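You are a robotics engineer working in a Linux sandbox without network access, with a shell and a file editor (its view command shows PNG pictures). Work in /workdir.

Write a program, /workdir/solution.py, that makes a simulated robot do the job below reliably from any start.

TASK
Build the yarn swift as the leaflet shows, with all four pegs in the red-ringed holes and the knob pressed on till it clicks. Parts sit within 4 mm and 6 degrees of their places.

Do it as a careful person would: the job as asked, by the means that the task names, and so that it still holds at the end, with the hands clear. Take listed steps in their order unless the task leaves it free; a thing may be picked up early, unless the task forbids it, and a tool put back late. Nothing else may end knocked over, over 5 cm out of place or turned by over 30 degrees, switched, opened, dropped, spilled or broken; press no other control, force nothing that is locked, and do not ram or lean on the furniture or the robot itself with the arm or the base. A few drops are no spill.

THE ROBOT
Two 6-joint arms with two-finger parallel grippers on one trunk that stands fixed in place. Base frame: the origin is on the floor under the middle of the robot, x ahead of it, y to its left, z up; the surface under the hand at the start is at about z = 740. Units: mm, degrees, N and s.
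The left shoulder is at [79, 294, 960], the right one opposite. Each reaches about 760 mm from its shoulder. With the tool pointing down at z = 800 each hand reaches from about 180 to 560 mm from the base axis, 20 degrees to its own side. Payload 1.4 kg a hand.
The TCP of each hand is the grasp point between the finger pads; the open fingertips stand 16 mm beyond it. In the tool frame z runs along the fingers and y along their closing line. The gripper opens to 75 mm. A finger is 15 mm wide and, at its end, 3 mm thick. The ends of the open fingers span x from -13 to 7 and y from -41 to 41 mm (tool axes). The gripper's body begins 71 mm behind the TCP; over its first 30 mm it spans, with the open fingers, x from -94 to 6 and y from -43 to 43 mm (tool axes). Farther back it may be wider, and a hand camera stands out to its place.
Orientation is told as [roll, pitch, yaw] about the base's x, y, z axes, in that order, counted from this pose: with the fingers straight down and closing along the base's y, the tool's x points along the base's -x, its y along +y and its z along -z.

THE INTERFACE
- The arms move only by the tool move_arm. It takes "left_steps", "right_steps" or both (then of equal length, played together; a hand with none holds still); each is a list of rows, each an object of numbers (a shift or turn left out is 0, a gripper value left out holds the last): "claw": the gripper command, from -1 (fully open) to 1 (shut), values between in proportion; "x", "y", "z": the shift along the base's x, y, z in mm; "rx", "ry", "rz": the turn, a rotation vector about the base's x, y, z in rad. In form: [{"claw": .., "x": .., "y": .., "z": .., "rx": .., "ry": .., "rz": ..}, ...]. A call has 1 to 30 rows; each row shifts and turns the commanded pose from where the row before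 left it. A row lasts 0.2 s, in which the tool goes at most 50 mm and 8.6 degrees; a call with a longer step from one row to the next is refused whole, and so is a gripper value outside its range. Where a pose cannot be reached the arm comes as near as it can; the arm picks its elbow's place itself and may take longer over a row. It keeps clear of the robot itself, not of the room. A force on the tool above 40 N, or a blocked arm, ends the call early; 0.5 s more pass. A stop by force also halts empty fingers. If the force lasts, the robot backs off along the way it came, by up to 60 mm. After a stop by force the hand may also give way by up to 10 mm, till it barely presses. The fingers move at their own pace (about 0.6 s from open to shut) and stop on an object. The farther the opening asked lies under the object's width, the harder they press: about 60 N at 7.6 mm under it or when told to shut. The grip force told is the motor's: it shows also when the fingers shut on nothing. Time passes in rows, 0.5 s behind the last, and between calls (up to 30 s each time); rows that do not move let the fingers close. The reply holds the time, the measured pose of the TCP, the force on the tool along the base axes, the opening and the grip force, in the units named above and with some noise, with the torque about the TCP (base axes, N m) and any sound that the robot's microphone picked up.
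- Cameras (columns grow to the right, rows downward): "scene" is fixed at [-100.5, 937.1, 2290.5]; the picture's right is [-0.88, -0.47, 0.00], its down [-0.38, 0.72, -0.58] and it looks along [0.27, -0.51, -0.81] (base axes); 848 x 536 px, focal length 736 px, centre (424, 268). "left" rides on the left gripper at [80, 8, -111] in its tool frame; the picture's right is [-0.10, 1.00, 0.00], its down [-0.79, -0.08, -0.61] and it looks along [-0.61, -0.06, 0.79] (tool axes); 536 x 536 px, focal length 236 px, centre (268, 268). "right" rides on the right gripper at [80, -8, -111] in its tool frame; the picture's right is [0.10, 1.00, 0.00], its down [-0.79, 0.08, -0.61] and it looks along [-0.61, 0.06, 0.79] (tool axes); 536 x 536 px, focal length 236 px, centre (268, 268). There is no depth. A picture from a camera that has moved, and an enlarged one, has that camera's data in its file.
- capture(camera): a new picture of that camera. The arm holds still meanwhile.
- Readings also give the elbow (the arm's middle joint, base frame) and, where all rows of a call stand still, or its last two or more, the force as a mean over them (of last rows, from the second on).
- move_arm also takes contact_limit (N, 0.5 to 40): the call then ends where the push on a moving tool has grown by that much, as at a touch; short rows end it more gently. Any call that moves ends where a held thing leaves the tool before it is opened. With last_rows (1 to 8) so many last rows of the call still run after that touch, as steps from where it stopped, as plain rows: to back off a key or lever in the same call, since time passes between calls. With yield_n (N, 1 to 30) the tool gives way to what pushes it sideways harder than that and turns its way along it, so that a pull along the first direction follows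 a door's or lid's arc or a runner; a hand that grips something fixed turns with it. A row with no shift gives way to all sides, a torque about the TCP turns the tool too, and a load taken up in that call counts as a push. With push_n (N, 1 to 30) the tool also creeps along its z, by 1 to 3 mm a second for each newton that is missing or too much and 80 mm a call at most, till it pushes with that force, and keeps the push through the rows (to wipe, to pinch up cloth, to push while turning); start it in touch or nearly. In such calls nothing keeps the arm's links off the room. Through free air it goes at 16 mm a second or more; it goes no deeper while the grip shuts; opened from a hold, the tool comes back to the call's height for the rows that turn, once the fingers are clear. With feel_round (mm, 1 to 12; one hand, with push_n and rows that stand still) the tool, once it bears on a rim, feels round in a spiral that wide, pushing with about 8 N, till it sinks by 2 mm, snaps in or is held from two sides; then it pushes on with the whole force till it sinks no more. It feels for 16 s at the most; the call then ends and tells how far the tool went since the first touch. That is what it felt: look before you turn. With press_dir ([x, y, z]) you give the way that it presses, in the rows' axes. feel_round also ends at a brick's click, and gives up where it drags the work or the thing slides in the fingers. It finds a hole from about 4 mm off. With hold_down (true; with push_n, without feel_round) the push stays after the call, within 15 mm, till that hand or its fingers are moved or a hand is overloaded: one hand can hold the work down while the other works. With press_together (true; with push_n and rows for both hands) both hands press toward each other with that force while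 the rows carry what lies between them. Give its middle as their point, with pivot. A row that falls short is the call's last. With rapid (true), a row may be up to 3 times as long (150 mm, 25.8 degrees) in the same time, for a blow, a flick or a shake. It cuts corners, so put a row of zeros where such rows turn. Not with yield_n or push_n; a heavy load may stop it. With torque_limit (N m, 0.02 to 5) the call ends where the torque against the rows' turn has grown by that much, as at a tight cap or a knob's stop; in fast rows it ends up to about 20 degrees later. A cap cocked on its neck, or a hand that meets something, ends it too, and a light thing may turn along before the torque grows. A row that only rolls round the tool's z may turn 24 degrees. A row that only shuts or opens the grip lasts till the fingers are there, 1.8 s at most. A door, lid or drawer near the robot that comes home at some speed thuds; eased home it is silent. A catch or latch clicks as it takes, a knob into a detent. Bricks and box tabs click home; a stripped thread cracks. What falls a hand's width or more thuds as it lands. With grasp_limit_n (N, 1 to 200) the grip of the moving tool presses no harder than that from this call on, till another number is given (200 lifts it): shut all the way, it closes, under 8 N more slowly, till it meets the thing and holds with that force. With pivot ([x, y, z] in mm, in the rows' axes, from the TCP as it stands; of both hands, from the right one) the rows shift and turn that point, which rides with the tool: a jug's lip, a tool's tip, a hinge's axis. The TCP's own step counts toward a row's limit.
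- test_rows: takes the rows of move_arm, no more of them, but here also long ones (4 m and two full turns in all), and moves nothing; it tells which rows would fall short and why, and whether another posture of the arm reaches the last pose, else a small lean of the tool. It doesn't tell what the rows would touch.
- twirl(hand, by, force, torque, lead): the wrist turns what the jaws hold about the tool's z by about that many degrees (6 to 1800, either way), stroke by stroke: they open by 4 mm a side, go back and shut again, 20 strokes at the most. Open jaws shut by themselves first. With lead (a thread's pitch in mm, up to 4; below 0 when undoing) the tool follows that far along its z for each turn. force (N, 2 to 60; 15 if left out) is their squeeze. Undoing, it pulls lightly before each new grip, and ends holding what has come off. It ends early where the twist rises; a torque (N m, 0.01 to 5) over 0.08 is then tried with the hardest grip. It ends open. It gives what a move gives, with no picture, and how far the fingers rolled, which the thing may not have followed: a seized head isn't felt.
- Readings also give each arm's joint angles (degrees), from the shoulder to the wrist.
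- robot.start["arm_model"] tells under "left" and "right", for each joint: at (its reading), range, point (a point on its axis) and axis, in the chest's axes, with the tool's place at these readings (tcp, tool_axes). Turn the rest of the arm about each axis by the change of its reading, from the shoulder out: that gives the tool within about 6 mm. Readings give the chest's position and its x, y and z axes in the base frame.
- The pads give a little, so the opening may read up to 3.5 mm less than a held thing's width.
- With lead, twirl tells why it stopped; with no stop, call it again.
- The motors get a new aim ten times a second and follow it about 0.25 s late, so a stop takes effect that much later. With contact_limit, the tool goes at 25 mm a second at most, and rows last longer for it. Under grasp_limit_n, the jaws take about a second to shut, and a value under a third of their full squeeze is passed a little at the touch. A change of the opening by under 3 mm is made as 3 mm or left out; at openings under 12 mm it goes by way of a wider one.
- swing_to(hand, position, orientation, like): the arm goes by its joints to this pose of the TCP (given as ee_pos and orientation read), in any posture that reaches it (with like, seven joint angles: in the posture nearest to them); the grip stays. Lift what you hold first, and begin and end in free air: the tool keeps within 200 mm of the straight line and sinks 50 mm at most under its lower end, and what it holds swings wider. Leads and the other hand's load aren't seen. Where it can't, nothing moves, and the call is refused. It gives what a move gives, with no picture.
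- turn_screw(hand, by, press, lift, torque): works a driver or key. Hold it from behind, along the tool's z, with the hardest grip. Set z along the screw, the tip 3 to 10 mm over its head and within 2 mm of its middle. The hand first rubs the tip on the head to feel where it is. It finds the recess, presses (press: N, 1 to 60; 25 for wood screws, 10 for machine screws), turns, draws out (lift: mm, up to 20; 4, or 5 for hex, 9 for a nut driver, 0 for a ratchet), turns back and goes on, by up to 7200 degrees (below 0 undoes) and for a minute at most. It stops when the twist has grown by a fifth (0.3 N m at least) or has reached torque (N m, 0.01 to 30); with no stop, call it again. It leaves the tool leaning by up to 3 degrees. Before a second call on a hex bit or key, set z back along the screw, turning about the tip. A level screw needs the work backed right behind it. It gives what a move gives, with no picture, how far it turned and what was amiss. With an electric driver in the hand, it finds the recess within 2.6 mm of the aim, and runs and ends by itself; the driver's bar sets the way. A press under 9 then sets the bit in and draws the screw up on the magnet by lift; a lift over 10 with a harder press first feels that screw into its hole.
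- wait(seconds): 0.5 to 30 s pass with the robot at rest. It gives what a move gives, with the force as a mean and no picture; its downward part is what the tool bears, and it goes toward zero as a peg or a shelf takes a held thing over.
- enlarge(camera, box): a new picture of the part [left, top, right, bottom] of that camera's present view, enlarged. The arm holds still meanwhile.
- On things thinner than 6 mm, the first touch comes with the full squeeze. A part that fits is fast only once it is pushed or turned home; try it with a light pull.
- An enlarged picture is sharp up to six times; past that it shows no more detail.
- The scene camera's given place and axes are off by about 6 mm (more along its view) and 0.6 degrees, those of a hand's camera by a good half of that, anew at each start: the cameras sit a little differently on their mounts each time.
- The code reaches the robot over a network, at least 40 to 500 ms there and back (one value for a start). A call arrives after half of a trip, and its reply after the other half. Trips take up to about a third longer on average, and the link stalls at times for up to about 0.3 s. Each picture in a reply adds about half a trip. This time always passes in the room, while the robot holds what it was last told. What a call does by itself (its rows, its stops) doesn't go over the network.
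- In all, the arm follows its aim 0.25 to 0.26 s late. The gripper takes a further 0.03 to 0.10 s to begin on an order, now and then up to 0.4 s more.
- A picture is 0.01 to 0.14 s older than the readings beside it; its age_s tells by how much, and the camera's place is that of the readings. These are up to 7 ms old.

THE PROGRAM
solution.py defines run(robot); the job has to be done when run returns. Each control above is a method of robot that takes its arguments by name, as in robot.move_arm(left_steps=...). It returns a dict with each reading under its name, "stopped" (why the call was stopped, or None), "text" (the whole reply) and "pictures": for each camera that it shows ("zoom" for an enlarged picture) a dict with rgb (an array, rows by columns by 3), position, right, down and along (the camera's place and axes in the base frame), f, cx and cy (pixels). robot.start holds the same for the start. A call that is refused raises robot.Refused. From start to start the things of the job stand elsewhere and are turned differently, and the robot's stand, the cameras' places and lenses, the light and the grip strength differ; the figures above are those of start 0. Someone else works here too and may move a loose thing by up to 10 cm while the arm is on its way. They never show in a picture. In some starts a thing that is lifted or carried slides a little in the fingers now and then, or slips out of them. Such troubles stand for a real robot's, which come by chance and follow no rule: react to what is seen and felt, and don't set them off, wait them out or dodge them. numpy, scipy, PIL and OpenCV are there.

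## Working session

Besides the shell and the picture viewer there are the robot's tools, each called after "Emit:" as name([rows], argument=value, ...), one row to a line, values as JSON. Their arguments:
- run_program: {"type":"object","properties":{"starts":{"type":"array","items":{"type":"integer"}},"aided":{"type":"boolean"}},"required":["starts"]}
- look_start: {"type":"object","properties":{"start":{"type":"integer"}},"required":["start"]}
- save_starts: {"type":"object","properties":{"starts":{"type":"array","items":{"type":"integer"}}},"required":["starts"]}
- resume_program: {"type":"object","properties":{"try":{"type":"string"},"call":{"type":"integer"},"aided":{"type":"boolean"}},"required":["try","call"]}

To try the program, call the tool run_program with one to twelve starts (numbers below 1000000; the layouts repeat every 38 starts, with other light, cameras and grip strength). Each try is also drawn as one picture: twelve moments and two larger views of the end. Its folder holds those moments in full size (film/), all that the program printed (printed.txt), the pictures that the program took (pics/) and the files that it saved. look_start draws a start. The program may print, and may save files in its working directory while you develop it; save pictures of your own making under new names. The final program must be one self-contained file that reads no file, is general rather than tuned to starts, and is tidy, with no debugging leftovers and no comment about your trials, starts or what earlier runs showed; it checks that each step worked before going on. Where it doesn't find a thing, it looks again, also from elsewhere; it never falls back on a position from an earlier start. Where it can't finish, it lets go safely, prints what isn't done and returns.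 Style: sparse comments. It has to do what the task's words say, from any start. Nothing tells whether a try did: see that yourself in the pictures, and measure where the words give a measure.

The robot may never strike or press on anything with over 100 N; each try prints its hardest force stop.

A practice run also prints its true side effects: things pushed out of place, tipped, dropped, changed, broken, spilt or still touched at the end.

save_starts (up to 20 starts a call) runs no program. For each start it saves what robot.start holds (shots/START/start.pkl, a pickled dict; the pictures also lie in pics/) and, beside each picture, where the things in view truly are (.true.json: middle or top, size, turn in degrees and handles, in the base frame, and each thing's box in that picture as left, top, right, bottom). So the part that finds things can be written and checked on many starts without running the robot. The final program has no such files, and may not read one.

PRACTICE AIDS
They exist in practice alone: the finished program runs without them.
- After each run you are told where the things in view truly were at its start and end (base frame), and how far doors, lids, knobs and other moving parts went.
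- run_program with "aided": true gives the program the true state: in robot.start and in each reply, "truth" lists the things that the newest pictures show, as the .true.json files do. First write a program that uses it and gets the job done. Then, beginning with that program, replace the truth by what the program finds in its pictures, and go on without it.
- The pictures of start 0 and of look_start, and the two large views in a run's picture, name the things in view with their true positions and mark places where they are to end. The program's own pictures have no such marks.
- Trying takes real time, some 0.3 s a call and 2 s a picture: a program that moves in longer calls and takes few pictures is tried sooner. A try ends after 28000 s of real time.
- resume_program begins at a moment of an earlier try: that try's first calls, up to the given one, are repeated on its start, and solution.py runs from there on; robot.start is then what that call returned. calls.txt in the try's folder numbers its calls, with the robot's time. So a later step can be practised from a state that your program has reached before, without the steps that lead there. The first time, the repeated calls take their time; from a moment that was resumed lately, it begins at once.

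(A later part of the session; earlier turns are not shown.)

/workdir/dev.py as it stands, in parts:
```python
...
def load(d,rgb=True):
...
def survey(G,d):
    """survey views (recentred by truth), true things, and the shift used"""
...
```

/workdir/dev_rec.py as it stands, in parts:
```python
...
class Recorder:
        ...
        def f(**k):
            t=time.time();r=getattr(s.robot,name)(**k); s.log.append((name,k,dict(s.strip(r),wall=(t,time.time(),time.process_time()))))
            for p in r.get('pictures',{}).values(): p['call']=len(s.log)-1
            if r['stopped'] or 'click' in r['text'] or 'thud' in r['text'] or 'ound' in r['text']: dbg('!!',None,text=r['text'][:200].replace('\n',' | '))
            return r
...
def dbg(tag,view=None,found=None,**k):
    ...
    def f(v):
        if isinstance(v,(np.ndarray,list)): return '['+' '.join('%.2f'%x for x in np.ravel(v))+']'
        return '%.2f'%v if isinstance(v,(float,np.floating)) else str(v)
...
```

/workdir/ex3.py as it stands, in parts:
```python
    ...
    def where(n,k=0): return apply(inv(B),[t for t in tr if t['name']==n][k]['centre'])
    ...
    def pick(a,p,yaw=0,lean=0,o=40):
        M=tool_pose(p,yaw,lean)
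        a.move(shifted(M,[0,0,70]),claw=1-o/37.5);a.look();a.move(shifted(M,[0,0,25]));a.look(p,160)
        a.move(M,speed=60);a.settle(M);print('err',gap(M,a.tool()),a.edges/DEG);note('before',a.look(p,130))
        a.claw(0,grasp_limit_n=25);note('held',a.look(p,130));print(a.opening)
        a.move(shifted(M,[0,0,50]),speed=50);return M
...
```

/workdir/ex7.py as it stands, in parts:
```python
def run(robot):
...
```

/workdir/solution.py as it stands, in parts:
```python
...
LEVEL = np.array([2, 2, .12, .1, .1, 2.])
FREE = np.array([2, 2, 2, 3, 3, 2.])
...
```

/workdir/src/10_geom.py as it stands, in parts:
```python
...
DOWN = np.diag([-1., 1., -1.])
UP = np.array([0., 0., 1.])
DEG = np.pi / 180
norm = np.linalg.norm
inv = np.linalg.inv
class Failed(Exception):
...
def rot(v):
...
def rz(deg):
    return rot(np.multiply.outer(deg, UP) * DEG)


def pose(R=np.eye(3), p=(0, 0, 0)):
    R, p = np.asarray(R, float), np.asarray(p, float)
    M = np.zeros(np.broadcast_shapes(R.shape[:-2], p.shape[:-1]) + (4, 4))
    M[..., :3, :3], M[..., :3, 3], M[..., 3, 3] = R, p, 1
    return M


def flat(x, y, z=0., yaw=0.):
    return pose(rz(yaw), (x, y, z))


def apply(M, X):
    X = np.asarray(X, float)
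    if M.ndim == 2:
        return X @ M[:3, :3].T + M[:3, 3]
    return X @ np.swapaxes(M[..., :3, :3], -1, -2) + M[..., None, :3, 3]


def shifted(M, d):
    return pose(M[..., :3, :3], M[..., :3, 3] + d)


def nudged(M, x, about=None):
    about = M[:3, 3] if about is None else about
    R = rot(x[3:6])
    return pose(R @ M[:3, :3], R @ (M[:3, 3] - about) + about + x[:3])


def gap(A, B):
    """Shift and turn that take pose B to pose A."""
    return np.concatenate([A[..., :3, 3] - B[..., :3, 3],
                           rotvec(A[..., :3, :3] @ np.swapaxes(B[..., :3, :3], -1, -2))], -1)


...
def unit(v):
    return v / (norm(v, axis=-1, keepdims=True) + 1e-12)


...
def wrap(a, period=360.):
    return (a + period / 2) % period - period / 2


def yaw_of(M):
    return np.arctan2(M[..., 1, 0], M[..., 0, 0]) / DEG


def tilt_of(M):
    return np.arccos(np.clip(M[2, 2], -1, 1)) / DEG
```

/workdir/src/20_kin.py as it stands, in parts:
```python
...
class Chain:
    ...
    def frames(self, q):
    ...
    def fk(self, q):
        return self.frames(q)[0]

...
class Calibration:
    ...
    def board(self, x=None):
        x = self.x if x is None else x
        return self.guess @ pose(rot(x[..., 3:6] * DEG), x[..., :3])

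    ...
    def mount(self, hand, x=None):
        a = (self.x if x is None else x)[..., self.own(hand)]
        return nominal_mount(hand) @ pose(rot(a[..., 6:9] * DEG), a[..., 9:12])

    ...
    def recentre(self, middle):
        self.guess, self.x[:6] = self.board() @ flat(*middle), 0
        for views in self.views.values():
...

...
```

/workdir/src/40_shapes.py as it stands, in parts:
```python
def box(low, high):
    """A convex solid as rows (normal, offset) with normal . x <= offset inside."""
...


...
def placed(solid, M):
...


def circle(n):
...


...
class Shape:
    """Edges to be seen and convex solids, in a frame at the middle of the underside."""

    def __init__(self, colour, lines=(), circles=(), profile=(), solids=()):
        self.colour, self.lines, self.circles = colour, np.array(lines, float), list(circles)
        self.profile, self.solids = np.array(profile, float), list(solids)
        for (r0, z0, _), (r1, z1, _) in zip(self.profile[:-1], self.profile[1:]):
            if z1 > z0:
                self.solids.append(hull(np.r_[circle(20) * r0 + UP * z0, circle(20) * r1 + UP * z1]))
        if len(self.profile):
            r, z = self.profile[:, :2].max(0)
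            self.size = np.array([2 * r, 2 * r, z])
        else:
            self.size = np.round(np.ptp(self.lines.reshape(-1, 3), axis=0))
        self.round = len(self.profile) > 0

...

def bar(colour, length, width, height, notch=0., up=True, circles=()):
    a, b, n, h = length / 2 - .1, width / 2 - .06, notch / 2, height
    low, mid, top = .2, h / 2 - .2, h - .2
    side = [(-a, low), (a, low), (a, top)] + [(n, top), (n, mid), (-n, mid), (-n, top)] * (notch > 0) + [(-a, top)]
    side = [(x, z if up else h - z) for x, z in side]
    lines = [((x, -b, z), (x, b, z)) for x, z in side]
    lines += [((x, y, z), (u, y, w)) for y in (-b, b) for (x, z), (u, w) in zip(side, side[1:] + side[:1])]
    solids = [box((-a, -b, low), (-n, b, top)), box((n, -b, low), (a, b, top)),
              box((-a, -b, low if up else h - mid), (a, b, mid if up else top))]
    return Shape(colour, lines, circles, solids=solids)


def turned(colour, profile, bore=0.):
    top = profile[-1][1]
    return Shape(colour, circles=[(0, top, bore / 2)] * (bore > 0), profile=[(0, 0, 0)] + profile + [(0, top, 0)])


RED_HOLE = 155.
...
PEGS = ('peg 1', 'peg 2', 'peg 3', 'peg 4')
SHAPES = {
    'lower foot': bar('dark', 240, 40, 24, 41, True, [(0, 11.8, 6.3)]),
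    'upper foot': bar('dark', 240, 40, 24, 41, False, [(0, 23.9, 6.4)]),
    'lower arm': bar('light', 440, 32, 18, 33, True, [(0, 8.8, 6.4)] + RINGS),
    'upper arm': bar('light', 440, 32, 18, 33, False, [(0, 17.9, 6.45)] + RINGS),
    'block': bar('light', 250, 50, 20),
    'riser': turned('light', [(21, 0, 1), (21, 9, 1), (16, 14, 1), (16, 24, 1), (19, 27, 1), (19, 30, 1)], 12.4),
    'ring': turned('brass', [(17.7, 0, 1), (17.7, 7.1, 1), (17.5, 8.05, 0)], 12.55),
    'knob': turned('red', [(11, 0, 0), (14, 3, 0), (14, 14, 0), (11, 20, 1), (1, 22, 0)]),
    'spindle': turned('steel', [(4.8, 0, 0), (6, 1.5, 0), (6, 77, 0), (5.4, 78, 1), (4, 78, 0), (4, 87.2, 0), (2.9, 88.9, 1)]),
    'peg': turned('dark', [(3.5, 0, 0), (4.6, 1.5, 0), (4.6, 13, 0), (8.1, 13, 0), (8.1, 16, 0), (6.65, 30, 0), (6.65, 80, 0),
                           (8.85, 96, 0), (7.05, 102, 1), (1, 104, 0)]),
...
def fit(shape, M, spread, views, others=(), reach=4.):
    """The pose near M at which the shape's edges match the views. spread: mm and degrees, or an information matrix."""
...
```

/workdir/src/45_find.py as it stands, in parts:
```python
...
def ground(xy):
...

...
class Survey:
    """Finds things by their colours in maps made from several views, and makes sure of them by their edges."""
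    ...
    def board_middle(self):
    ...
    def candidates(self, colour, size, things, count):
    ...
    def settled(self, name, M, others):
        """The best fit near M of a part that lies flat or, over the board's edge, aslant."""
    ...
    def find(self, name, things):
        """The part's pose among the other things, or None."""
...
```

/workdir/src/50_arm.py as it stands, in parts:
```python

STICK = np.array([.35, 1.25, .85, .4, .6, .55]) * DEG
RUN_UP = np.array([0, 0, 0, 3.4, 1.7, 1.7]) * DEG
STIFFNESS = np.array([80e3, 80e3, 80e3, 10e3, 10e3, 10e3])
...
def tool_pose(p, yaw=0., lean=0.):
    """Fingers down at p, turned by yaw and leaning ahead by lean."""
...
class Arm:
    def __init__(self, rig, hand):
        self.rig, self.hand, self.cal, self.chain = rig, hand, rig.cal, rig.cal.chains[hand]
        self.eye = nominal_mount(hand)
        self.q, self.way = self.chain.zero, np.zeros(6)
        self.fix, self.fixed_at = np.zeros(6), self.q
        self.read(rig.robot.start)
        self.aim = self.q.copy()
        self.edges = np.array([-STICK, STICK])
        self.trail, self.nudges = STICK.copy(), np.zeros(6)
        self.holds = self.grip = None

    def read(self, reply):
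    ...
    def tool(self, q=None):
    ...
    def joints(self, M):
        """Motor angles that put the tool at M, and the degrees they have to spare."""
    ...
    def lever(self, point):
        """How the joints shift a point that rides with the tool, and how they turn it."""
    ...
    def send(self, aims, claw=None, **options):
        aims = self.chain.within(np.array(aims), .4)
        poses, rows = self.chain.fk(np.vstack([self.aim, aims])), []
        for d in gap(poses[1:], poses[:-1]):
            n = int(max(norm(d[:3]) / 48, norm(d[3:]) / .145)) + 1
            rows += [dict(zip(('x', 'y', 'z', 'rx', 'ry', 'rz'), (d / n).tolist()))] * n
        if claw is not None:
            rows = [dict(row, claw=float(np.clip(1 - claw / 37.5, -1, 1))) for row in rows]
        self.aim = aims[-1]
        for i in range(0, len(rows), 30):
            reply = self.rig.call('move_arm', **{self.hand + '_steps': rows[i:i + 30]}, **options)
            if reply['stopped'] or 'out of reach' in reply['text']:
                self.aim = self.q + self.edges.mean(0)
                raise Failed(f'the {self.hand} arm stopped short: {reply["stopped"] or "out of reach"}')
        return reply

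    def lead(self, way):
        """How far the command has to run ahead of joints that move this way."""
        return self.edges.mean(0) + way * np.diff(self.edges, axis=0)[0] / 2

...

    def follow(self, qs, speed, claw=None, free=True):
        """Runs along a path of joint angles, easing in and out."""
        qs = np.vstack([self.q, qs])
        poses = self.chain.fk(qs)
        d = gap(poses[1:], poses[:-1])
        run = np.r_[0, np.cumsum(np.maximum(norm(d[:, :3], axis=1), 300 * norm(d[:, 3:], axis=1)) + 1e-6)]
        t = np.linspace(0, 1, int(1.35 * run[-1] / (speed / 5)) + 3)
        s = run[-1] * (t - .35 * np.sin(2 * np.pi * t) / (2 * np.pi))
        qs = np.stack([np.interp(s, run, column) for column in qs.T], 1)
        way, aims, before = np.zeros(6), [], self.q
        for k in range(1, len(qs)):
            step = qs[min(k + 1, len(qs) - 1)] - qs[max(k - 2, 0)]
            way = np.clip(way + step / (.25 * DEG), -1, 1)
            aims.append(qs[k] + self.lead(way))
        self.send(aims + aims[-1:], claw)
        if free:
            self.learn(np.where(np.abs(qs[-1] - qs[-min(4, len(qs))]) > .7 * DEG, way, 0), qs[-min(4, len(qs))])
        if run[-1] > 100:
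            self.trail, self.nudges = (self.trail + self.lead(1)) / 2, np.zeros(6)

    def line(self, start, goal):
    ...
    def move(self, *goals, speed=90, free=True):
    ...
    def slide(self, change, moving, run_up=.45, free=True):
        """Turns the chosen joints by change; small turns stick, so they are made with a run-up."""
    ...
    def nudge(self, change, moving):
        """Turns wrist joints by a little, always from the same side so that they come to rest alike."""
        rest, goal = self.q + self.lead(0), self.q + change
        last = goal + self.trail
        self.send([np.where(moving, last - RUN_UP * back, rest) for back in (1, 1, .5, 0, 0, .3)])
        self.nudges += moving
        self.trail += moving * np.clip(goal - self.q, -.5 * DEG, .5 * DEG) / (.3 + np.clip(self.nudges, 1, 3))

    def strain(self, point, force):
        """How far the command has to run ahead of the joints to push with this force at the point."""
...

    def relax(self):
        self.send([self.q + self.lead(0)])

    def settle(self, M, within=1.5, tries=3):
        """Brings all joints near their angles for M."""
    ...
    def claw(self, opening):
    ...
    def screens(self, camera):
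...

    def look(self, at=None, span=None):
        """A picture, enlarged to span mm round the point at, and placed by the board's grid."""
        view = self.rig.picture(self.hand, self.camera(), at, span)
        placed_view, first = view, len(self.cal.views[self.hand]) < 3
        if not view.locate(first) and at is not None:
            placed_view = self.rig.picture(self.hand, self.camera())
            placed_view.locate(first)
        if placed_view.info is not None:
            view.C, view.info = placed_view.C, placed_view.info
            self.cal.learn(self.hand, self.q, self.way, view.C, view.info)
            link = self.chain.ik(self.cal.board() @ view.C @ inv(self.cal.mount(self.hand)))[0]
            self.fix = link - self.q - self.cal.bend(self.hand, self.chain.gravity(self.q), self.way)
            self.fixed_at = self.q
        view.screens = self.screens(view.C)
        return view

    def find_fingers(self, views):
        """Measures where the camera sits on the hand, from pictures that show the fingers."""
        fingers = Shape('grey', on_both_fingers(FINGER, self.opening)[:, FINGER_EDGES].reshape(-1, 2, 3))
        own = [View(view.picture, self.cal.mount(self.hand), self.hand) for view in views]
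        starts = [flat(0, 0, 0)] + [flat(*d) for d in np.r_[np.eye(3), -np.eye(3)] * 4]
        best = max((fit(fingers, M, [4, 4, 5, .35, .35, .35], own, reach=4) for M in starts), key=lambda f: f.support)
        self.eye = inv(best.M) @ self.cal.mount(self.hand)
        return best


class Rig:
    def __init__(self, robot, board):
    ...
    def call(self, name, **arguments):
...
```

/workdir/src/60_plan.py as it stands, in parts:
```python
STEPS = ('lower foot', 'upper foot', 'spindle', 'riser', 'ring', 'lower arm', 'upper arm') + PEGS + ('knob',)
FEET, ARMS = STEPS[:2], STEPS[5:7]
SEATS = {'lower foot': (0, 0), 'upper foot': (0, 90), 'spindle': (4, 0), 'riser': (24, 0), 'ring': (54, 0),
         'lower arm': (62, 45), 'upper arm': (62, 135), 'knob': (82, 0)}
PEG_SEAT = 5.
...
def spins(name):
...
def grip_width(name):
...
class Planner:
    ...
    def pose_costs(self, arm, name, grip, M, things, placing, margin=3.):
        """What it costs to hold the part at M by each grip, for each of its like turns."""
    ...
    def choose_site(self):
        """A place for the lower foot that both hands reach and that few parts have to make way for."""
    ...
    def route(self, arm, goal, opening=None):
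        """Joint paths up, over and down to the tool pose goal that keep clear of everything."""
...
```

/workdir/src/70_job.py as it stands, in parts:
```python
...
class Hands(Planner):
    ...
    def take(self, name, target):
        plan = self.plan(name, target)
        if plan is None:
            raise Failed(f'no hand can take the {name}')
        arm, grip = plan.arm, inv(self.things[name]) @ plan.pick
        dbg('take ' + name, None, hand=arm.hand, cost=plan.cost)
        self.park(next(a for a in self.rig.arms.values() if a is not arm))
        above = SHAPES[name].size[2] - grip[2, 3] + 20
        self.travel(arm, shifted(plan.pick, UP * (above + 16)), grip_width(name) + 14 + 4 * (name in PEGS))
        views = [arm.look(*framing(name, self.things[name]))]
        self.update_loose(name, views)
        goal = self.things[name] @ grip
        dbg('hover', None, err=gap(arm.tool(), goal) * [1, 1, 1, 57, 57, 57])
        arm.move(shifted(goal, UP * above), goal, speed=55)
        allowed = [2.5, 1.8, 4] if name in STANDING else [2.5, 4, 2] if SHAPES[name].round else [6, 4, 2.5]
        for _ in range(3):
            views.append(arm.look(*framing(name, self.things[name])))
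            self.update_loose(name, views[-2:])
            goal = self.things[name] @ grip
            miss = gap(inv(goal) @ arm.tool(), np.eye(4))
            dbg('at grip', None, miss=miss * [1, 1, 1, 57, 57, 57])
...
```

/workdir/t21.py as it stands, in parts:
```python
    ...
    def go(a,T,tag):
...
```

```bash
cd /workdir && mkdir -p old && cp -r src old/src_013 && python - <<'E'
s=open('src/50_arm.py').read()
def rep(a,b,n=1):
    global s
    assert s.count(a)>=1,a
    s=s.replace(a,b)
rep('''STICK = np.array([.35, 1.25, .85, .4, .6, .55]) * DEG
''','''STICK = np.array([.35, 1.3, .85, .65, .6, .58]) * DEG
''')
rep('''        self.edges = np.array([-STICK, STICK])
        self.trail, self.nudges = STICK.copy(), np.zeros(6)
''','''        self.bias, self.stick = np.zeros(6), STICK.copy()
        self.trail, self.nudges = STICK.copy(), np.zeros(6)
''')
rep('''                self.aim = self.q + self.edges.mean(0)
''','''                self.aim = self.q
''')
a=s.index('    def lead(self, way)');b=s.index('    def follow(')
s=s[:a]+'''    def rest(self):
        """Takes the strain off the joints by an absolute command, since a long sum of rows drifts."""
        self.bias = self.bias / 2
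        aim = self.chain.within(self.q + self.lead(0), .4)
        M = self.chain.fk(aim)
        angles = Rotation.from_matrix(M[:3, :3] @ DOWN).as_euler('xyz', degrees=True)
        before = self.q
        try:
            self.rig.call('swing_to', hand=self.hand, position=M[:3, 3].tolist(), orientation=angles.tolist(),
                          like=np.insert(aim / DEG, 2, 0).tolist())
            self.aim = aim
        except self.rig.robot.Refused as e:
            dbg('!! refused', None, e=str(e))
            self.send([aim])
        dbg('rest', None, moved=(self.q - before) / DEG, bias=self.bias / DEG, stick=self.stick / DEG)

    def lead(self, way, q=None):
        """How far the command has to run ahead of joints that move this way, against friction and the load."""
        sag = 0
        if self.holds:
            M, axes, points = self.chain.frames(self.q if q is None else q)
            levers = (M @ self.grip)[..., None, :3, 3] - points
            sag = np.cross(axes, levers)[..., 2] * SHAPES[self.holds].weight / STIFFNESS
        return self.bias + way * self.stick + sag

    def learn(self, way, before):
        """Learns the friction from where the joints that were to slide came to rest."""
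        sign = np.round(way)
        slid = (self.q - before) * sign > .1 * DEG
        miss = np.where(slid, self.aim - self.q - self.lead(way), sign * .25 * DEG) * (sign != 0)
        self.bias = np.clip(self.bias + .35 * miss, -DEG, DEG)
        self.stick = np.clip(self.stick + .12 * miss * sign, .6 * STICK, 1.5 * STICK)

'''+s[b:]
rep('''        way, aims, before = np.zeros(6), [], self.q
        for k in range(1, len(qs)):
            step = qs[min(k + 1, len(qs) - 1)] - qs[max(k - 2, 0)]
            way = np.clip(way + step / (.25 * DEG), -1, 1)
            aims.append(qs[k] + self.lead(way))
        self.send(aims + aims[-1:], claw)
        if free:
            self.learn(np.where(np.abs(qs[-1] - qs[-min(4, len(qs))]) > .7 * DEG, way, 0), qs[-min(4, len(qs))])
        if run[-1] > 100:
            self.trail, self.nudges = (self.trail + self.lead(1)) / 2, np.zeros(6)
''','''        way, aims = np.zeros(6), []
        for k in range(1, len(qs)):
            step = qs[min(k + 1, len(qs) - 1)] - qs[max(k - 2, 0)]
            way = np.clip(way + step / (.25 * DEG), -1, 1)
            aims.append(qs[k] + self.lead(way, qs[k]))
        self.send(aims + aims[-1:], claw)
        late = qs[-min(4, len(qs))]
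        if free:
            self.learn(np.where(np.abs(qs[-1] - late) > .7 * DEG, way, 0), late)
        if run[-1] > 100:
            self.trail, self.nudges = (self.trail + self.stick) / 2, np.zeros(6)
''')
rep('''        rest, goal = self.q + self.lead(0), self.q + change
        last = goal + self.trail
''','''        rest, goal = self.q + self.lead(0), self.q + change
        last = rest + change + self.trail
''')
rep('''    def relax(self):
        self.send([self.q + self.lead(0)])
''','''    def relax(self):
        self.send(np.linspace(self.aim, self.q + self.lead(0), 4)[1:])
''')
rep('''    def look(self, at=None''','''    def held(self):
        return self.tool() @ self.grip

    def look(self, at=None''')
rep('''        self.eye = inv(best.M) @ self.cal.mount(self.hand)
        return best
''','''        self.eye = inv(best.M) @ self.cal.mount(self.hand)
        dbg('fingers', None, support=best.support, off=best.M[:3, 3])
        for view in views:
            view.screens = self.screens(view.C)
''')
open('src/50_arm.py','w').write(s)

s=open('src/40_shapes.py').read()
rep("def __init__(self, colour, lines=(), circles=(), profile=(), solids=()):\n        self.colour, self.lines, self.circles = colour, np.array(lines, float), list(circles)",
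    "def __init__(self, colour, weight=0., lines=(), circles=(), profile=(), solids=()):\n        self.colour, self.weight, self.lines, self.circles = colour, weight, np.array(lines, float), list(circles)")
rep("return Shape(colour, lines, circles, solids=solids)","return Shape(colour, length * width * height * WOOD_WEIGHT, lines, circles, solids=solids)")
rep("def turned(colour, profile, bore=0.):","def turned(colour, weight, profile, bore=0.):")
rep("return Shape(colour, circles=","return Shape(colour, weight, circles=")
rep("turned('light', [","turned('light', .2, [");rep("turned('brass', [","turned('brass', .6, [");rep("turned('red', [","turned('red', .1, [")
rep("turned('steel', [","turned('grey', .75, [");rep("turned('dark', [","turned('dark', .1, [")
rep("def bar(colour","WOOD_WEIGHT = 5.9e-6  # N per cubic mm\n\n\ndef bar(colour")
open('src/40_shapes.py','w').write(s)
s=open('src/50_arm.py').read()
rep("Shape('grey', on_both","Shape('grey', lines=on_both")
open('src/50_arm.py','w').write(s)
E
cat > src/70_hands.py <<'E'


STANDING = PEGS + ('spindle',)
IN_BLOCK = dict(zip(STANDING, ((-100, 0, 7), (-50, 0, 7), (50, 0, 7), (100, 0, 7), (0, 0, 5))))
UPRIGHT = np.array([2, 2, .1, 1, 1, 1])
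# x, y to the hand's own side, yaw and lean of the tool, high over the table
PARKED = (250, 500, 35, 0)
SURVEYS = (((330, 430, 15, 0), (470, 410, -10, 12), (440, 120, -20, 12), (330, 130, -45, 0)),
           ((330, 560, 45, 0), (540, 300, 10, 15), (400, 260, -60, 0), (300, 30, -25, -10)))
GOOD, FAIR = .66, .48


class Lost(Failed):
    def __init__(self, name):
        super().__init__(f'the {name} is not where it was')


def levelled(M, z):
    return flat(*M[:2, 3], z, yaw_of(M))


def in_frame(spread, M):
    """The information matrix of spreads that are given along the axes of M."""
    R = np.kron(np.eye(2), M[:3, :3])
    return R @ np.diag((np.array(spread) * ([1] * 3 + [DEG] * 3)) ** -2.) @ R.T


def framing(name, M):
    """The point and the span for an enlarged picture of the part."""
    size = SHAPES[name].size
    return (apply(M, UP * size[2] * .4), 170) if SHAPES[name].round else (None, None)


def around(name, M):
    """Poses to start a search from, the nearest first."""
    shifts = np.r_[np.zeros((1, 3)), circle(6) * 6, circle(12) * 12]
    return [shifted(M, d) @ flat(0, 0, 0, turn) for d in shifts for turn in ((0,) if SHAPES[name].round else (0, 4, -4))]


class Hands(Planner):
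    """Looks at parts, takes them, carries them and lets them go."""

    def solids(self, *without):
        return [placed(s, M) for n, M in self.things.items() if n not in without for s in SHAPES[n].solids]

    def high_pose(self, arm, x, y, yaw, lean):
        side = 1 if arm.hand == 'left' else -1
        return inv(self.rig.cal.board()) @ tool_pose((x, side * y, 968 + 25 * (ARMS[1] in self.done)), side * yaw, lean)

    def look_around(self, places):
        """Pictures from above by each empty hand."""
        views = []
        for arm in self.rig.arms.values():
            self.park(arm)
        for arm in (a for a in self.rig.arms.values() if not a.holds):
            own, first = [], not self.rig.cal.views[arm.hand]
            for place in places:
                self.fly(arm, self.high_pose(arm, *place))
                own.append(arm.look())
                dbg('survey', own[-1], located=own[-1].info is not None)
            if first:
                arm.find_fingers(own)
            self.park(arm)
            views += [view for view in own if view.info is not None]
        return views

    def fly(self, arm, goal):
        if self.things:
            self.travel(arm, goal)
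        else:
            arm.move(goal, speed=200)

    def travel(self, arm, goal, opening=None):
        up, over, down = self.route(arm, goal, opening)
        if norm(gap(arm.tool(up[-1]), arm.tool())[:3]) > 12:
            arm.follow(up[1:], 130)
        arm.follow(np.r_[over, down], 190, opening)

    def park(self, arm):
        goal = self.high_pose(arm, *PARKED)
        if norm(gap(goal, arm.tool())[:3]) > 40:
            self.fly(arm, goal)

    def make_way(self, arm):
        for other in self.rig.arms.values():
            if other is not arm:
                self.park(other)

    def measure(self, name, views, spread, start=None, reach=2.5):
        start = self.things[name] if start is None else start
        return fit(SHAPES[name], start, spread, views, self.solids(name), reach)

    def search(self, name, views, spread, starts):
        """The fit from the first start, or, if that is poor, the best one in the newest view from any start."""
        best = self.measure(name, views, spread, starts[0], 3)
        for start in starts:
            if best.support > GOOD or best.count < 12:
                break
            found = self.measure(name, views[-1:], spread, start, 4)
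            if found.support > best.support + .04 and found.count > 20:
                best = found
        return best

    def expected(self, name):
        """Where a loose part should be, and how free it is there."""
        M = self.things[name]
        floor = IN_BLOCK[name][2] if name in STANDING else ground(M[:3, 3])
        if tilt_of(M) > 1.5 + 2 * (name in STANDING) or abs(M[2, 3] - floor) > 2.5:
            return M, FREE
        return levelled(M, floor), UPRIGHT if name in STANDING else LEVEL

    def update_loose(self, name, views):
        M, spread = self.expected(name)
        found = self.search(name, views, spread, around(name, M))
        dbg('loose ' + name, views[-1], found, moved=gap(found.M, M) * [1, 1, 1, 57, 57, 57])
        if found.support < FAIR or found.count < 25:
            raise Lost(name)
        self.things[name] = found.M

    def update_held(self, arm, view):
        """Measures how the part sits in the fingers, in which it may have slid or turned."""
        name, T = arm.holds, view.C @ inv(arm.eye)
        M = self.things[name] = T @ arm.grip
        found = self.measure(name, [view], in_frame([.7, .2, .2, .3, 1, .3], T), reach=1.5)
        slides = [(drop, turn) for drop in (0, 5, 11, -5) for turn in (0, -6, 6, -13, 13, -22, 22)]
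        for k, (drop, turn) in enumerate(slides):
            if k and found.support > GOOD:
                break
            start = nudged(M, np.r_[-UP * drop, T[:3, 1] * turn * DEG], apply(T, UP * 10))
            slid = self.measure(name, [view], in_frame([3, .3, 3, .4, 4, .4], T), start, 3.)
            if slid.support > found.support + .04 and slid.count > .6 * found.count:
                found = slid
        dbg('held ' + name, view, found, moved=gap(inv(T) @ found.M, arm.grip) * [1, 1, 1, 57, 57, 57], n=k)
        self.things[name], arm.grip = found.M, inv(T) @ found.M

    def sight(self, arm):
        if arm.opening < grip_width(arm.holds) - 5:
            raise Failed(f'the {arm.holds} has slipped out')
        view = arm.look(*framing(arm.holds, shifted(arm.held(), -UP * 20)))
        self.update_held(arm, view)
        return view

    def take(self, name, target):
        plan = self.plan(name, target)
        if plan is None:
            raise Failed(f'no hand can take the {name}')
        arm, grip = plan.arm, inv(self.things[name]) @ plan.pick
        dbg('take ' + name, None, hand=arm.hand, cost=plan.cost)
        self.make_way(arm)
        above = apply(self.things[name], UP * SHAPES[name].size[2])[2] - plan.pick[2, 3] + 20
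        self.travel(arm, shifted(plan.pick, UP * (above + 16)), grip_width(name) + 14 + 4 * (name in PEGS))
        arm.rest()
        views = [arm.look(*framing(name, self.things[name]))]
        self.update_loose(name, views)
        goal = self.things[name] @ grip
        dbg('over', None, err=gap(arm.tool(), goal) * [1, 1, 1, 57, 57, 57])
        arm.move(shifted(goal, UP * (above + 3)), speed=55)
        arm.settle(shifted(goal, UP * (above + 3)), 3.5, 2)
        arm.move(goal, speed=55)
        allowed = [2.5, 1.8, 4] if name in STANDING else [2.5, 4, 2] if SHAPES[name].round else [6, 4, 2.5]
        for attempt in range(4):
            views.append(arm.look(*framing(name, self.things[name])))
            self.update_loose(name, views[-2:])
            goal = self.things[name] @ grip
            miss = gap(inv(goal) @ arm.tool(), np.eye(4))
            dbg('at grip', None, miss=miss * [1, 1, 1, 57, 57, 57])
            if (np.abs(miss) < np.array(allowed + [.035, .035, .05]) * (1 + attempt / 3)).all():
                break
            arm.settle(goal, 1.3, 2)
        else:
            raise Failed(f'the hand does not get round the {name}')
        arm.claw(0)
        dbg('shut', None, opening=arm.opening)
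        if not -4.5 < arm.opening - grip_width(name) < 3:
            raise Failed(f'the fingers missed the {name}')
        view = arm.look(*framing(name, self.things[name]))
        centred = shifted(self.things[name], arm.tool()[:3, 1] * miss[1])
        found = self.measure(name, [view], [2, 2, .15, 1, 1, 2], centred, 3)
        dbg('gripped', view, found, moved=gap(found.M, self.things[name]) * [1, 1, 1, 57, 57, 57], grip=(inv(arm.tool()) @ found.M)[:3, 3])
        arm.holds, arm.grip = name, inv(arm.tool()) @ found.M
        arm.move(shifted(arm.tool(), UP * 28), speed=45, free=False)
        return arm

    def holding(self, name, target):
        """The arm that holds the part already, or else takes it."""
        return next((arm for arm in self.rig.arms.values() if arm.holds == name), None) or self.take(name, target)

    def facing(self, arm, target):
        """The like turn of target at which the hand holds the part best."""
        name = arm.holds
        cost = self.pose_costs(arm, name, inv(arm.grip)[None], target, self.things, True, -2)[1]
        if not np.isfinite(cost.min()):
            raise Failed(f'the hand cannot bring the {name} to its place')
        return spins(name)[cost[:, 0].argmin()]

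    def carry(self, arm, M):
        self.make_way(arm)
        self.travel(arm, M @ inv(arm.grip))
        arm.rest()
        return self.sight(arm)

    def bring(self, arm, M, speed=40, free=True):
        arm.move(M @ inv(arm.grip), speed=speed, free=free)

    def let_go(self, arm):
        name, self.things[arm.holds], arm.holds = arm.holds, arm.held(), None
        arm.relax()
        arm.claw(grip_width(name) + 11 + 4 * (name in PEGS))
        top = apply(self.things[name], UP * SHAPES[name].size[2])[2]
        arm.move(shifted(arm.tool(), UP * (top + 32 - arm.tool()[2, 3])), speed=60)

    def set_down(self, arm, spot):
        name, goal = arm.holds, spot @ self.facing(arm, spot)
        self.carry(arm, shifted(goal, UP * 22))
        for extra in (1.5, 5):
            self.bring(arm, shifted(goal, -UP * extra), free=False)
            dbg('lowered', None, miss=gap(arm.held(), goal) * [1, 1, 1, 57, 57, 57])
            if arm.held()[2, 3] < goal[2, 3] + 2:
                break
        self.let_go(arm)
        self.things[name] = levelled(self.things[name], goal[2, 3])
        self.update_loose(name, [arm.look(*framing(name, self.things[name]))])

    def shift(self, name, spot):
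        self.set_down(self.holding(name, spot), spot)
E
git mv 2>/dev/null; rm src/70_job.py
cat > src/80_fit.py <<'E'


THREADED = ('riser', 'ring') + ARMS
SHOULDER, STUB_TOP = 78., 89.
ARM_PLAY = np.array([1, 1, .3, 1.5, 1.5, 2])
KNOB_RESTS = 3.


class Aim:
    """How a held part is to pass its rims when the shoulder alone lets it down, which is the arm's most exact motion."""

    def __init__(self, arm, goal, rim):
        self.goal, self.R, self.round = goal, goal[:3, :3], SHAPES[arm.holds].round
        J = arm.lever(goal[:3, 3])[:, 1]
        self.axis, self.pivot = J[3:], goal[:3, 3] + np.cross(J[3:], J[:3])
        self.top = self.last = goal[2, 3] + rim
        self.gates = [(self.R[:, k], self.top, 0.) for k in (0, 1)]
        if arm.holds == 'upper foot':
            # The notches meet one way at full height and the other way at half height. Tilted, the wall that the
            # shoulder's arc moves towards the lower foot enters first and guides the rest.
            drift = -J[:3] @ self.R[:, :2] / J[2]
            second = np.abs(drift).argmax()
            self.last -= rim / 2
            self.gates[second] = (self.R[:, second], self.last, rim / 2 * second)
            dip = np.clip(drift / .15, -1, 1) * np.where(np.arange(2) == second, 3.8, 2.5) * DEG
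            self.R = self.R @ rot([-dip[1], -dip[0], 0])

    def turned_to(self, M, z):
        for _ in range(3):
            angle = (z - M[2, 3]) / np.cross(self.axis, M[:3, 3] - self.pivot)[2]
            M = nudged(M, np.r_[0, 0, 0, self.axis * angle], self.pivot)
        return M

    def error(self, M):
        """The shift and turn that a part at M lacks."""
        shift = sum(axis * (axis @ (self.goal[:3, 3] - apply(self.turned_to(M, z), UP * up))) for axis, z, up in self.gates)
        return np.r_[shift[:2], 0 if self.round else wrap(yaw_of(self.goal) - yaw_of(self.turned_to(M, self.last)), 180) * DEG]

    def hover(self):
        M = pose(self.R, (*self.goal[:2, 3], self.last))
        return self.turned_to(shifted(M, self.error(M) * [1, 1, 0]), self.top + 5.5)


class Fitter(Hands):
    """Puts parts on the swift."""

    def update_stand(self, views):
        """Measures the feet, and moves along what is built on them."""
        name = FEET[FEET[1] in self.done]
        before = levelled(self.things[name], 0)
        found = self.search(name, views, LEVEL, around(name, before))
        dbg('stand', views[-1], found, moved=gap(found.M, before) * [1, 1, 1, 57, 57, 57])
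        if found.support >= FAIR and found.count >= 40:
            self.move_along(self.done, levelled(found.M, 0) @ inv(before))
        elif found.count >= 100 or ARMS[0] not in self.done:
            raise Lost(name)

    def move_along(self, names, change):
        for name in names:
            self.things[name] = change @ self.things[name]

    def update_spindle(self, views):
        found = self.measure('spindle', views, [.4, .4, .1, .3, .3, 1], levelled(self.things['spindle'], SEATS['spindle'][0]))
        dbg('spindle', views[-1], found, tilt=tilt_of(found.M))
        self.things['spindle'] = found.M

    def update_arms(self, name, views, swing=14):
        """Measures an arm, which may have swung round the spindle or dipped, and moves along what it bears."""
        before = self.things[name]
        level = flat(*apply(self.things['spindle'], UP * 67)[:2], SEATS[name][0], yaw_of(before))
        turns = sorted(np.arange(-swing, swing + 1, 1.75), key=abs)
        starts = [level @ pose(rot([0, dip * DEG, turn * DEG])) for turn in turns for dip in (0, -2.5, 2.5)]
        found = self.search(name, views, ARM_PLAY, [pose(before[:3, :3], level[:3, 3])] + starts)
        dbg('arms ' + name, views[-1], found, moved=gap(found.M, before) * [1, 1, 1, 57, 57, 57], z=found.M[2, 3], tilt=tilt_of(found.M))
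        if found.support < FAIR + .05:
            raise Lost(name)
        self.move_along([n for n in self.done if n in ARMS + PEGS], found.M @ inv(before))

    def seat(self, name):
        """Where the part belongs, by the parts that bear it, and how far above that it meets the first tight rim."""
        t = self.things
        if name == 'upper foot':
            return levelled(t['lower foot'], 0) @ flat(0, 0, 0, 90), 24.
        if name == 'spindle':
            return levelled(t['upper foot'], SEATS[name][0]), 24 - SEATS[name][0]
        if name in PEGS:
            arm, side = self.holes[name]
            return pose(rz(yaw_of(t[arm])), apply(t[arm], (side * RED_HOLE, 0, PEG_SEAT))), 18 - PEG_SEAT
        z, turn = SEATS[name]
        if name == 'upper arm':
            return levelled(t['lower arm'], z) @ flat(0, 0, 0, 90), 18.
        x, y, rim = apply(t['spindle'], UP * (STUB_TOP if name == 'knob' else SHOULDER))
        return flat(x, y, z, yaw_of(t['lower foot']) + turn), rim - z

    def update_support(self, name, views, afresh=False):
        if name in PEGS:
            self.update_arms(self.holes[name][0], views)
            return
        self.update_stand(views)
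        if afresh and 'spindle' in self.done:
            self.update_spindle(views)
        if name == 'upper arm':
            self.update_arms('lower arm', views)

    def hover(self, arm, aim):
        """Brings the part to a little above the rim, near its place; tells whether it was there already."""
        for attempt in range(5):
            M, goal = arm.held(), aim.hover()
            miss = norm(aim.error(M)[:2])
            tilt = norm(gap(aim.turned_to(M, goal[2, 3]), goal)[3:5]) / DEG
            dbg('hover', None, error=aim.error(M) * [1, 1, 57], height=M[2, 3] - aim.top, tilt=tilt)
            if 2.5 < M[2, 3] - aim.top < 9.5 and miss < 4 and tilt < 1.4:
                break
            if M[2, 3] < aim.top + 1 and attempt:
                goal = aim.turned_to(goal, goal[2, 3] + 2 * attempt)
            change = arm.joints(goal @ inv(arm.grip))[0] - arm.q
            arm.slide(change, np.abs(change) * np.maximum(norm(arm.lever(M[:3, 3])[:3], axis=0), 170) > 1.3)
        return attempt == 0

    def trim(self, arm, aim, within):
        """Works the wrist's joints till the part is aimed."""
        free = 2 if aim.round else 3
        for _ in range(7):
            M = arm.held()
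            error, J = aim.error(M), arm.lever(M[:3, 3])
            A = np.r_[J[:2] - np.outer(J[:2, 1], J[2]) / J[2, 1], J[5:]][:, 3:]
            change = np.zeros(6)
            change[3:3 + free] = np.linalg.solve(A[:free, :free], error[:free])
            effect = np.abs(change[3:] * np.r_[norm(A[:2, :2], axis=0), 50])
            dbg('trim', None, error=error * [1, 1, 57], height=M[2, 3] - aim.top, change=change[3:] / DEG, trail=arm.trail[3:] / DEG)
            if (effect < within).all() or not 1.5 < M[2, 3] - aim.top < 12:
                return
            arm.nudge(change, np.r_[0, 0, 0, effect > .8 * within])

    def align(self, arm, spin, offset):
        name, views = arm.holds, []
        within = np.array({'upper foot': [.45, .22, .35], 'upper arm': [.4, .3, .4]}.get(name, [.6] * 3 if name in STANDING else [.4] * 3))
        for k in range(6):
            views = views[-1:] + [self.sight(arm)]
            self.update_support(name, views)
            goal, rim = self.seat(name)
            aim = Aim(arm, shifted(goal @ spin, offset), rim)
            if self.hover(arm, aim):
                error = aim.error(arm.held())
                outward = unit(np.cross(UP, aim.axis))[:2]
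                parts = np.abs([error[:2] @ outward, error[:2] @ aim.axis[:2], 50 * error[2]])
                if (parts < within * (1.4 + .15 * k)).all():
                    dbg('aligned', None, parts=parts)
                    break
            self.trim(arm, aim, within)
        return aim

    def sink(self, arm, z, then=None):
        """Moves the part to height z by the shoulder alone, then straight on to a place if one is given."""
        M = arm.held()
        change = np.eye(6)[1] * (z - M[2, 3]) / arm.lever(M[:3, 3])[2, 1]
        aims = [arm.q + change * s + arm.lead(np.sign(change)) for s in (0, .35, .7, 1, 1, 1)]
        if then is not None:
            onward = arm.joints(shifted(arm.tool(), then - M[:3, 3]))[0] - arm.q - change
            way = np.clip(onward / (.25 * DEG), -1, 1)
            aims += [arm.q + change + onward * s + arm.lead(way) for s in (.3, .65, 1, 1)]
        arm.send(aims)

    def offset_from_seat(self, arm, spin):
        name = arm.holds
        self.update_support(name, [self.sight(arm)])
        goal, rim = self.seat(name)
        miss = gap(arm.held(), goal @ spin)
        dbg('DEPTH ' + name, None, rim=rim, miss=miss * [1, 1, 1, 57, 57, 57], own=miss[:3] @ (goal @ spin)[:3, :2])
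        return goal @ spin, miss[:3]

    def rub(self, arm, goal, miss, count):
        """Slides a part that rests on a rim round the spindle towards its place, its free side dipped so that it catches."""
        way, dipped = unit(-miss * [1, 1, 0]), -1
        if arm.holds == 'upper arm' and miss[2] < 10.4:
            along = goal[:3, :2].T @ way
            axis = int(abs(along[1]) > abs(along[0])) ^ (count == 3)
            way, dipped = goal[:3, axis] * np.sign(along[axis]), (-1, 1)[axis]
        R, point = rot(np.cross(UP, way) * dipped * 2.5 * DEG) @ goal[:3, :3], arm.held()[:3, 3]
        dbg('rub', None, way=way[:2], count=count)
        arm.rub(pose(R, point - UP * (6 + count)) @ inv(arm.grip), point, way, norm(miss[:2]) + 1.5, 1 + .6 * count)

    def lower(self, arm, spin, aim):
        """Works the aimed part down to its seat; tells whether it got there."""
        name, rim = arm.holds, aim.top - aim.goal[2, 3]
        rests = KNOB_RESTS * (name == 'knob')
        if aim.last < aim.top:
            self.sink(arm, aim.top - 5.5)
            if self.offset_from_seat(arm, spin)[1][2] > rim - 2:
                return False
            self.sink(arm, aim.last - 6)
        else:
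            self.sink(arm, aim.top - 3, np.r_[aim.goal[:2, 3], aim.top - 7])
        goal, miss = self.offset_from_seat(arm, spin)
        before, stalls = aim.last - goal[2, 3] + .5, 0
        while miss[2] > rests + 2 + (name in PEGS):
            entered = miss[2] < rim - 1.5
            stalled = miss[2] > before - 2
            stalls += stalled
            if stalled and (name in THREADED[:3] or name == 'upper arm' and entered) and stalls < 7:
                self.rub(arm, goal, miss, stalls - 1)
            elif not stalled or entered and stalls < 3 and name != 'upper foot':
                depth = miss[2] - rests + 2 * (name not in PEGS) + 2 * stalled if entered else miss[2] - rim + 7
                self.bring(arm, shifted(goal, UP * (miss[2] - depth)), free=False)
            else:
                return False
            before = miss[2]
            goal, miss = self.offset_from_seat(arm, spin)
        return True

    def press(self, arm, spin):
        """Presses the knob harder and harder till it clicks."""
        for force in (10, 14, 18, 22, 26, 30):
            M = arm.held()
            q = arm.joints(pose(self.seat('knob')[0][:3, :3] @ spin[:3, :3], M[:3, 3] - UP * 3) @ inv(arm.grip))[0]
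            last = q + arm.lead(np.clip((q - arm.q) / (.25 * DEG), -1, 1)) + arm.strain(M[:3, 3], -UP * force)
            reply = arm.send([arm.aim + (last - arm.aim) * s for s in (.2, .4, .6, .8, 1, 1, 1)])
            self.clicked = any('heard' in line and ('snap' in line or 'click' in line) for line in reply['text'].splitlines())
            dbg('press', None, f=force, clicked=self.clicked, force=reply[arm.hand + '_contact_force'], z=arm.held()[2, 3])
            if self.clicked or norm(arm.held()[:2, 3] - M[:2, 3]) > 8:
                break
        arm.relax()
        return self.clicked

    def approach(self, arm, spin):
        """Looks at the part and its place from well above, and threads it over the spindle's stub if it goes there."""
        name = arm.holds
        self.update_support(name, [self.sight(arm)], True)
        goal, rim = self.seat(name)
        if name in THREADED[:3]:
            over = shifted(goal @ spin, UP * (rim + STUB_TOP - SHOULDER + 6))
            self.bring(arm, over, 55)
            self.sight(arm)
            arm.settle(over @ inv(arm.grip), 1.3, 3)
        self.bring(arm, Aim(arm, goal @ spin, rim).hover())

    def fit_in(self, name):
        arm = self.holding(name, self.seat(name)[0])
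        goal, rim = self.seat(name)
        spin, room = self.facing(arm, goal), 50 if name in THREADED + ('knob',) else 22
        self.make_way(arm)
        self.travel(arm, shifted(goal @ spin, UP * (rim + room)) @ inv(arm.grip))
        for attempt in range(8):
            dbg('TRIAL ' + name)
            arm.rest()
            self.approach(arm, spin)
            aim = self.align(arm, spin, rz(attempt * 135.)[:, 0] * .4 * (attempt > 2))
            if self.lower(arm, spin, aim) and (name != 'knob' or self.press(arm, spin)):
                break
            if name == 'upper foot':
                self.sink(arm, aim.top + 12)
            else:
                self.bring(arm, shifted(self.seat(name)[0] @ spin, UP * (rim + .6 * room)), 45, free=False)
        else:
            raise Failed(f'the {name} does not go in')
        self.let_go(arm)
        self.things[name] = self.seat(name)[0] @ spin
        if not self.seated(name, [arm.look(*framing(name, self.things[name]))]):
            raise Failed(f'the {name} is not seated')
        self.done.append(name)

    def seated(self, name, views):
        """Measures a part that should be in its place, and tells whether it is."""
        self.update_support(name, views)
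        seat = self.seat(name)[0]
        seat = seat @ flat(0, 0, 0, np.round((yaw_of(self.things[name]) - yaw_of(seat)) / 180) * 180)
        turns = (0, -2, 2, -4, 4, -6, 6) if name in ARMS else (0,)
        starts = [seat @ flat(0, 0, up, turn) for up in (0, 4, 9) for turn in turns]
        found = self.search(name, views, [1, 1, 1.2, 1.5, 1.5, 2], starts)
        miss = gap(found.M, seat)
        dbg('built ' + name, views[-1], found, miss=miss * [1, 1, 1, 57, 57, 57])
        if found.support < FAIR:
            return False
        self.things[name] = found.M
        return norm(miss[:2]) < 3.5 and miss[2] < 3 and tilt_of(found.M) < 6
E
cat > src/85_job.py <<'E'


class Builder(Fitter):
    def __init__(self, robot):
        super().__init__(Rig(robot, flat(430, 20, 746)))
        self.site, self.holes, self.clicked = None, {}, False

    def take_stock(self):
        """Looks at everything from above, and from more places if something is missing."""
        views, missing = [], ['board']
        for places in SURVEYS:
            views += self.look_around(places)
            if not views:
                continue
            if not self.things:
                middle = Survey(views).board_middle()
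                self.rig.cal.recentre(middle)
                for view in views:
                    view.C = shifted(view.C, -middle)
                    view.screens = [placed(solid, flat(*-middle)) for solid in view.screens]
            missing = self.identify(Survey(views, [placed(box((0, -230, 0), (10, 270, 310)), LEAFLET)]))
            dbg('STOCK', None, missing=str(missing), done=len(self.done))
            if not missing:
                return
        raise Failed('cannot find the ' + ', the '.join(missing))

    def identify(self, survey):
        """Brings the places of all things up to date; returns those that were not found."""
        if FEET[1] in self.done:
            self.find_swift(survey)
        elif self.done:
            self.done.clear()
        held = [arm.holds for arm in self.rig.arms.values()]
        loose = [n for n in ('block',) + ARMS + FEET + ('riser', 'ring', 'knob') + STANDING if n not in self.done + held]
        for name in loose:
            if name in self.things:
                M, spread = self.expected(name)
                found = self.measure(name, survey.views, spread, M, 4)
                dbg('still ' + name, None, found)
                self.things[name] = found.M
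                if found.support < .55:
                    del self.things[name]
        for name in loose:
            if name not in self.things:
                M = self.find_in_block(name, survey.views) if name in STANDING else survey.find(name, self.things)
                if M is not None:
                    self.things[name] = M
        return [name for name in loose if name not in self.things]

    def find_in_block(self, name, views):
        if 'block' not in self.things:
            return None
        for place in [IN_BLOCK[n] for n in STANDING if SHAPES[n] is SHAPES[name]]:
            M = levelled(self.things['block'], 0) @ flat(*place)
            if all(norm(M[:2, 3] - self.things[n][:2, 3]) > 20 for n in STANDING if n in self.things):
                found = self.measure(name, views, UPRIGHT, M, 3)
                dbg('in block ' + name, None, found)
                if found.support > .4:
                    return found.M
        return None

    def find_swift(self, survey):
        """Measures what is built, and whether the pegs and the part that was put on last are seated."""
        views, before = survey.views, self.things[FEET[1]]
        found = self.measure(FEET[1], views, LEVEL, levelled(before, 0), 4)
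        others = {n: M for n, M in self.things.items() if n not in self.done}
        for M in survey.candidates('dark', SHAPES[FEET[1]].size, others, 3) if found.support < .55 else ():
            start = flat(*M[:2, 3], 0, yaw_of(before) + wrap(yaw_of(M) - yaw_of(before), 90))
            found = max(found, survey.settled(FEET[1], start, []), key=lambda f: f.support)
        dbg('swift', None, found, moved=gap(found.M, before) * [1, 1, 1, 57, 57, 57])
        self.move_along(self.done, levelled(found.M, 0) @ inv(levelled(before, 0)))
        self.things[FEET[0]] = self.measure(FEET[0], views, LEVEL, levelled(self.things[FEET[0]], 0), 3).M
        for name in (n for n in ARMS if n in self.done):
            self.find_arm(name, views)
        held = [arm.holds for arm in self.rig.arms.values()]
        for name in [n for n in self.done if n in PEGS] + [n for n in self.remaining()[:1] if n not in held]:
            if name in self.things and (name not in PEGS or name in self.holes):
                was = self.things[name]
                near = norm(was[:2, 3] - self.seat(name)[0][:2, 3]) < 30
                self.done = [n for n in self.done if n != name]
                if near and self.at_seat(name, views) and (name != 'knob' or self.clicked):
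                    self.done.append(name)

    def find_arm(self, name, views):
        before = self.things[name]
        level = flat(*self.things['spindle'][:2, 3], SEATS[name][0], yaw_of(before))
        best = self.measure(name, views, ARM_PLAY, level, 4)
        for turn in sorted(np.arange(-44, 45, 2), key=abs):
            if best.support > GOOD:
                break
            best = max(best, self.measure(name, views, ARM_PLAY, level @ flat(0, 0, 0, turn), 4), key=lambda f: f.support)
        dbg('find arm', None, best, moved=gap(best.M, before) * [1, 1, 1, 57, 57, 57])
        borne = [n for n in self.done if n in PEGS and self.holes[n][0] == name]
        self.move_along([name] + borne + list(ARMS[1:]) * (name == ARMS[0] and ARMS[1] in self.done), best.M @ inv(before))

    def remaining(self):
        return [name for name in STEPS if name not in self.done]

    def make_room(self):
        """Settles where the swift stands, and moves aside what is in the way."""
        if self.done:
            site = levelled(self.things[FEET[0]], 0)
            moves = self.clearing(site)
        else:
            site, moves = self.choose_site()
        dbg('SITE', None, at=site[:2, 3], yaw=yaw_of(site), moves=str([n for n, _ in moves]))
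        for name, spot in moves:
            self.shift(name, spot)
        if not self.done:
            self.done.append(FEET[0])

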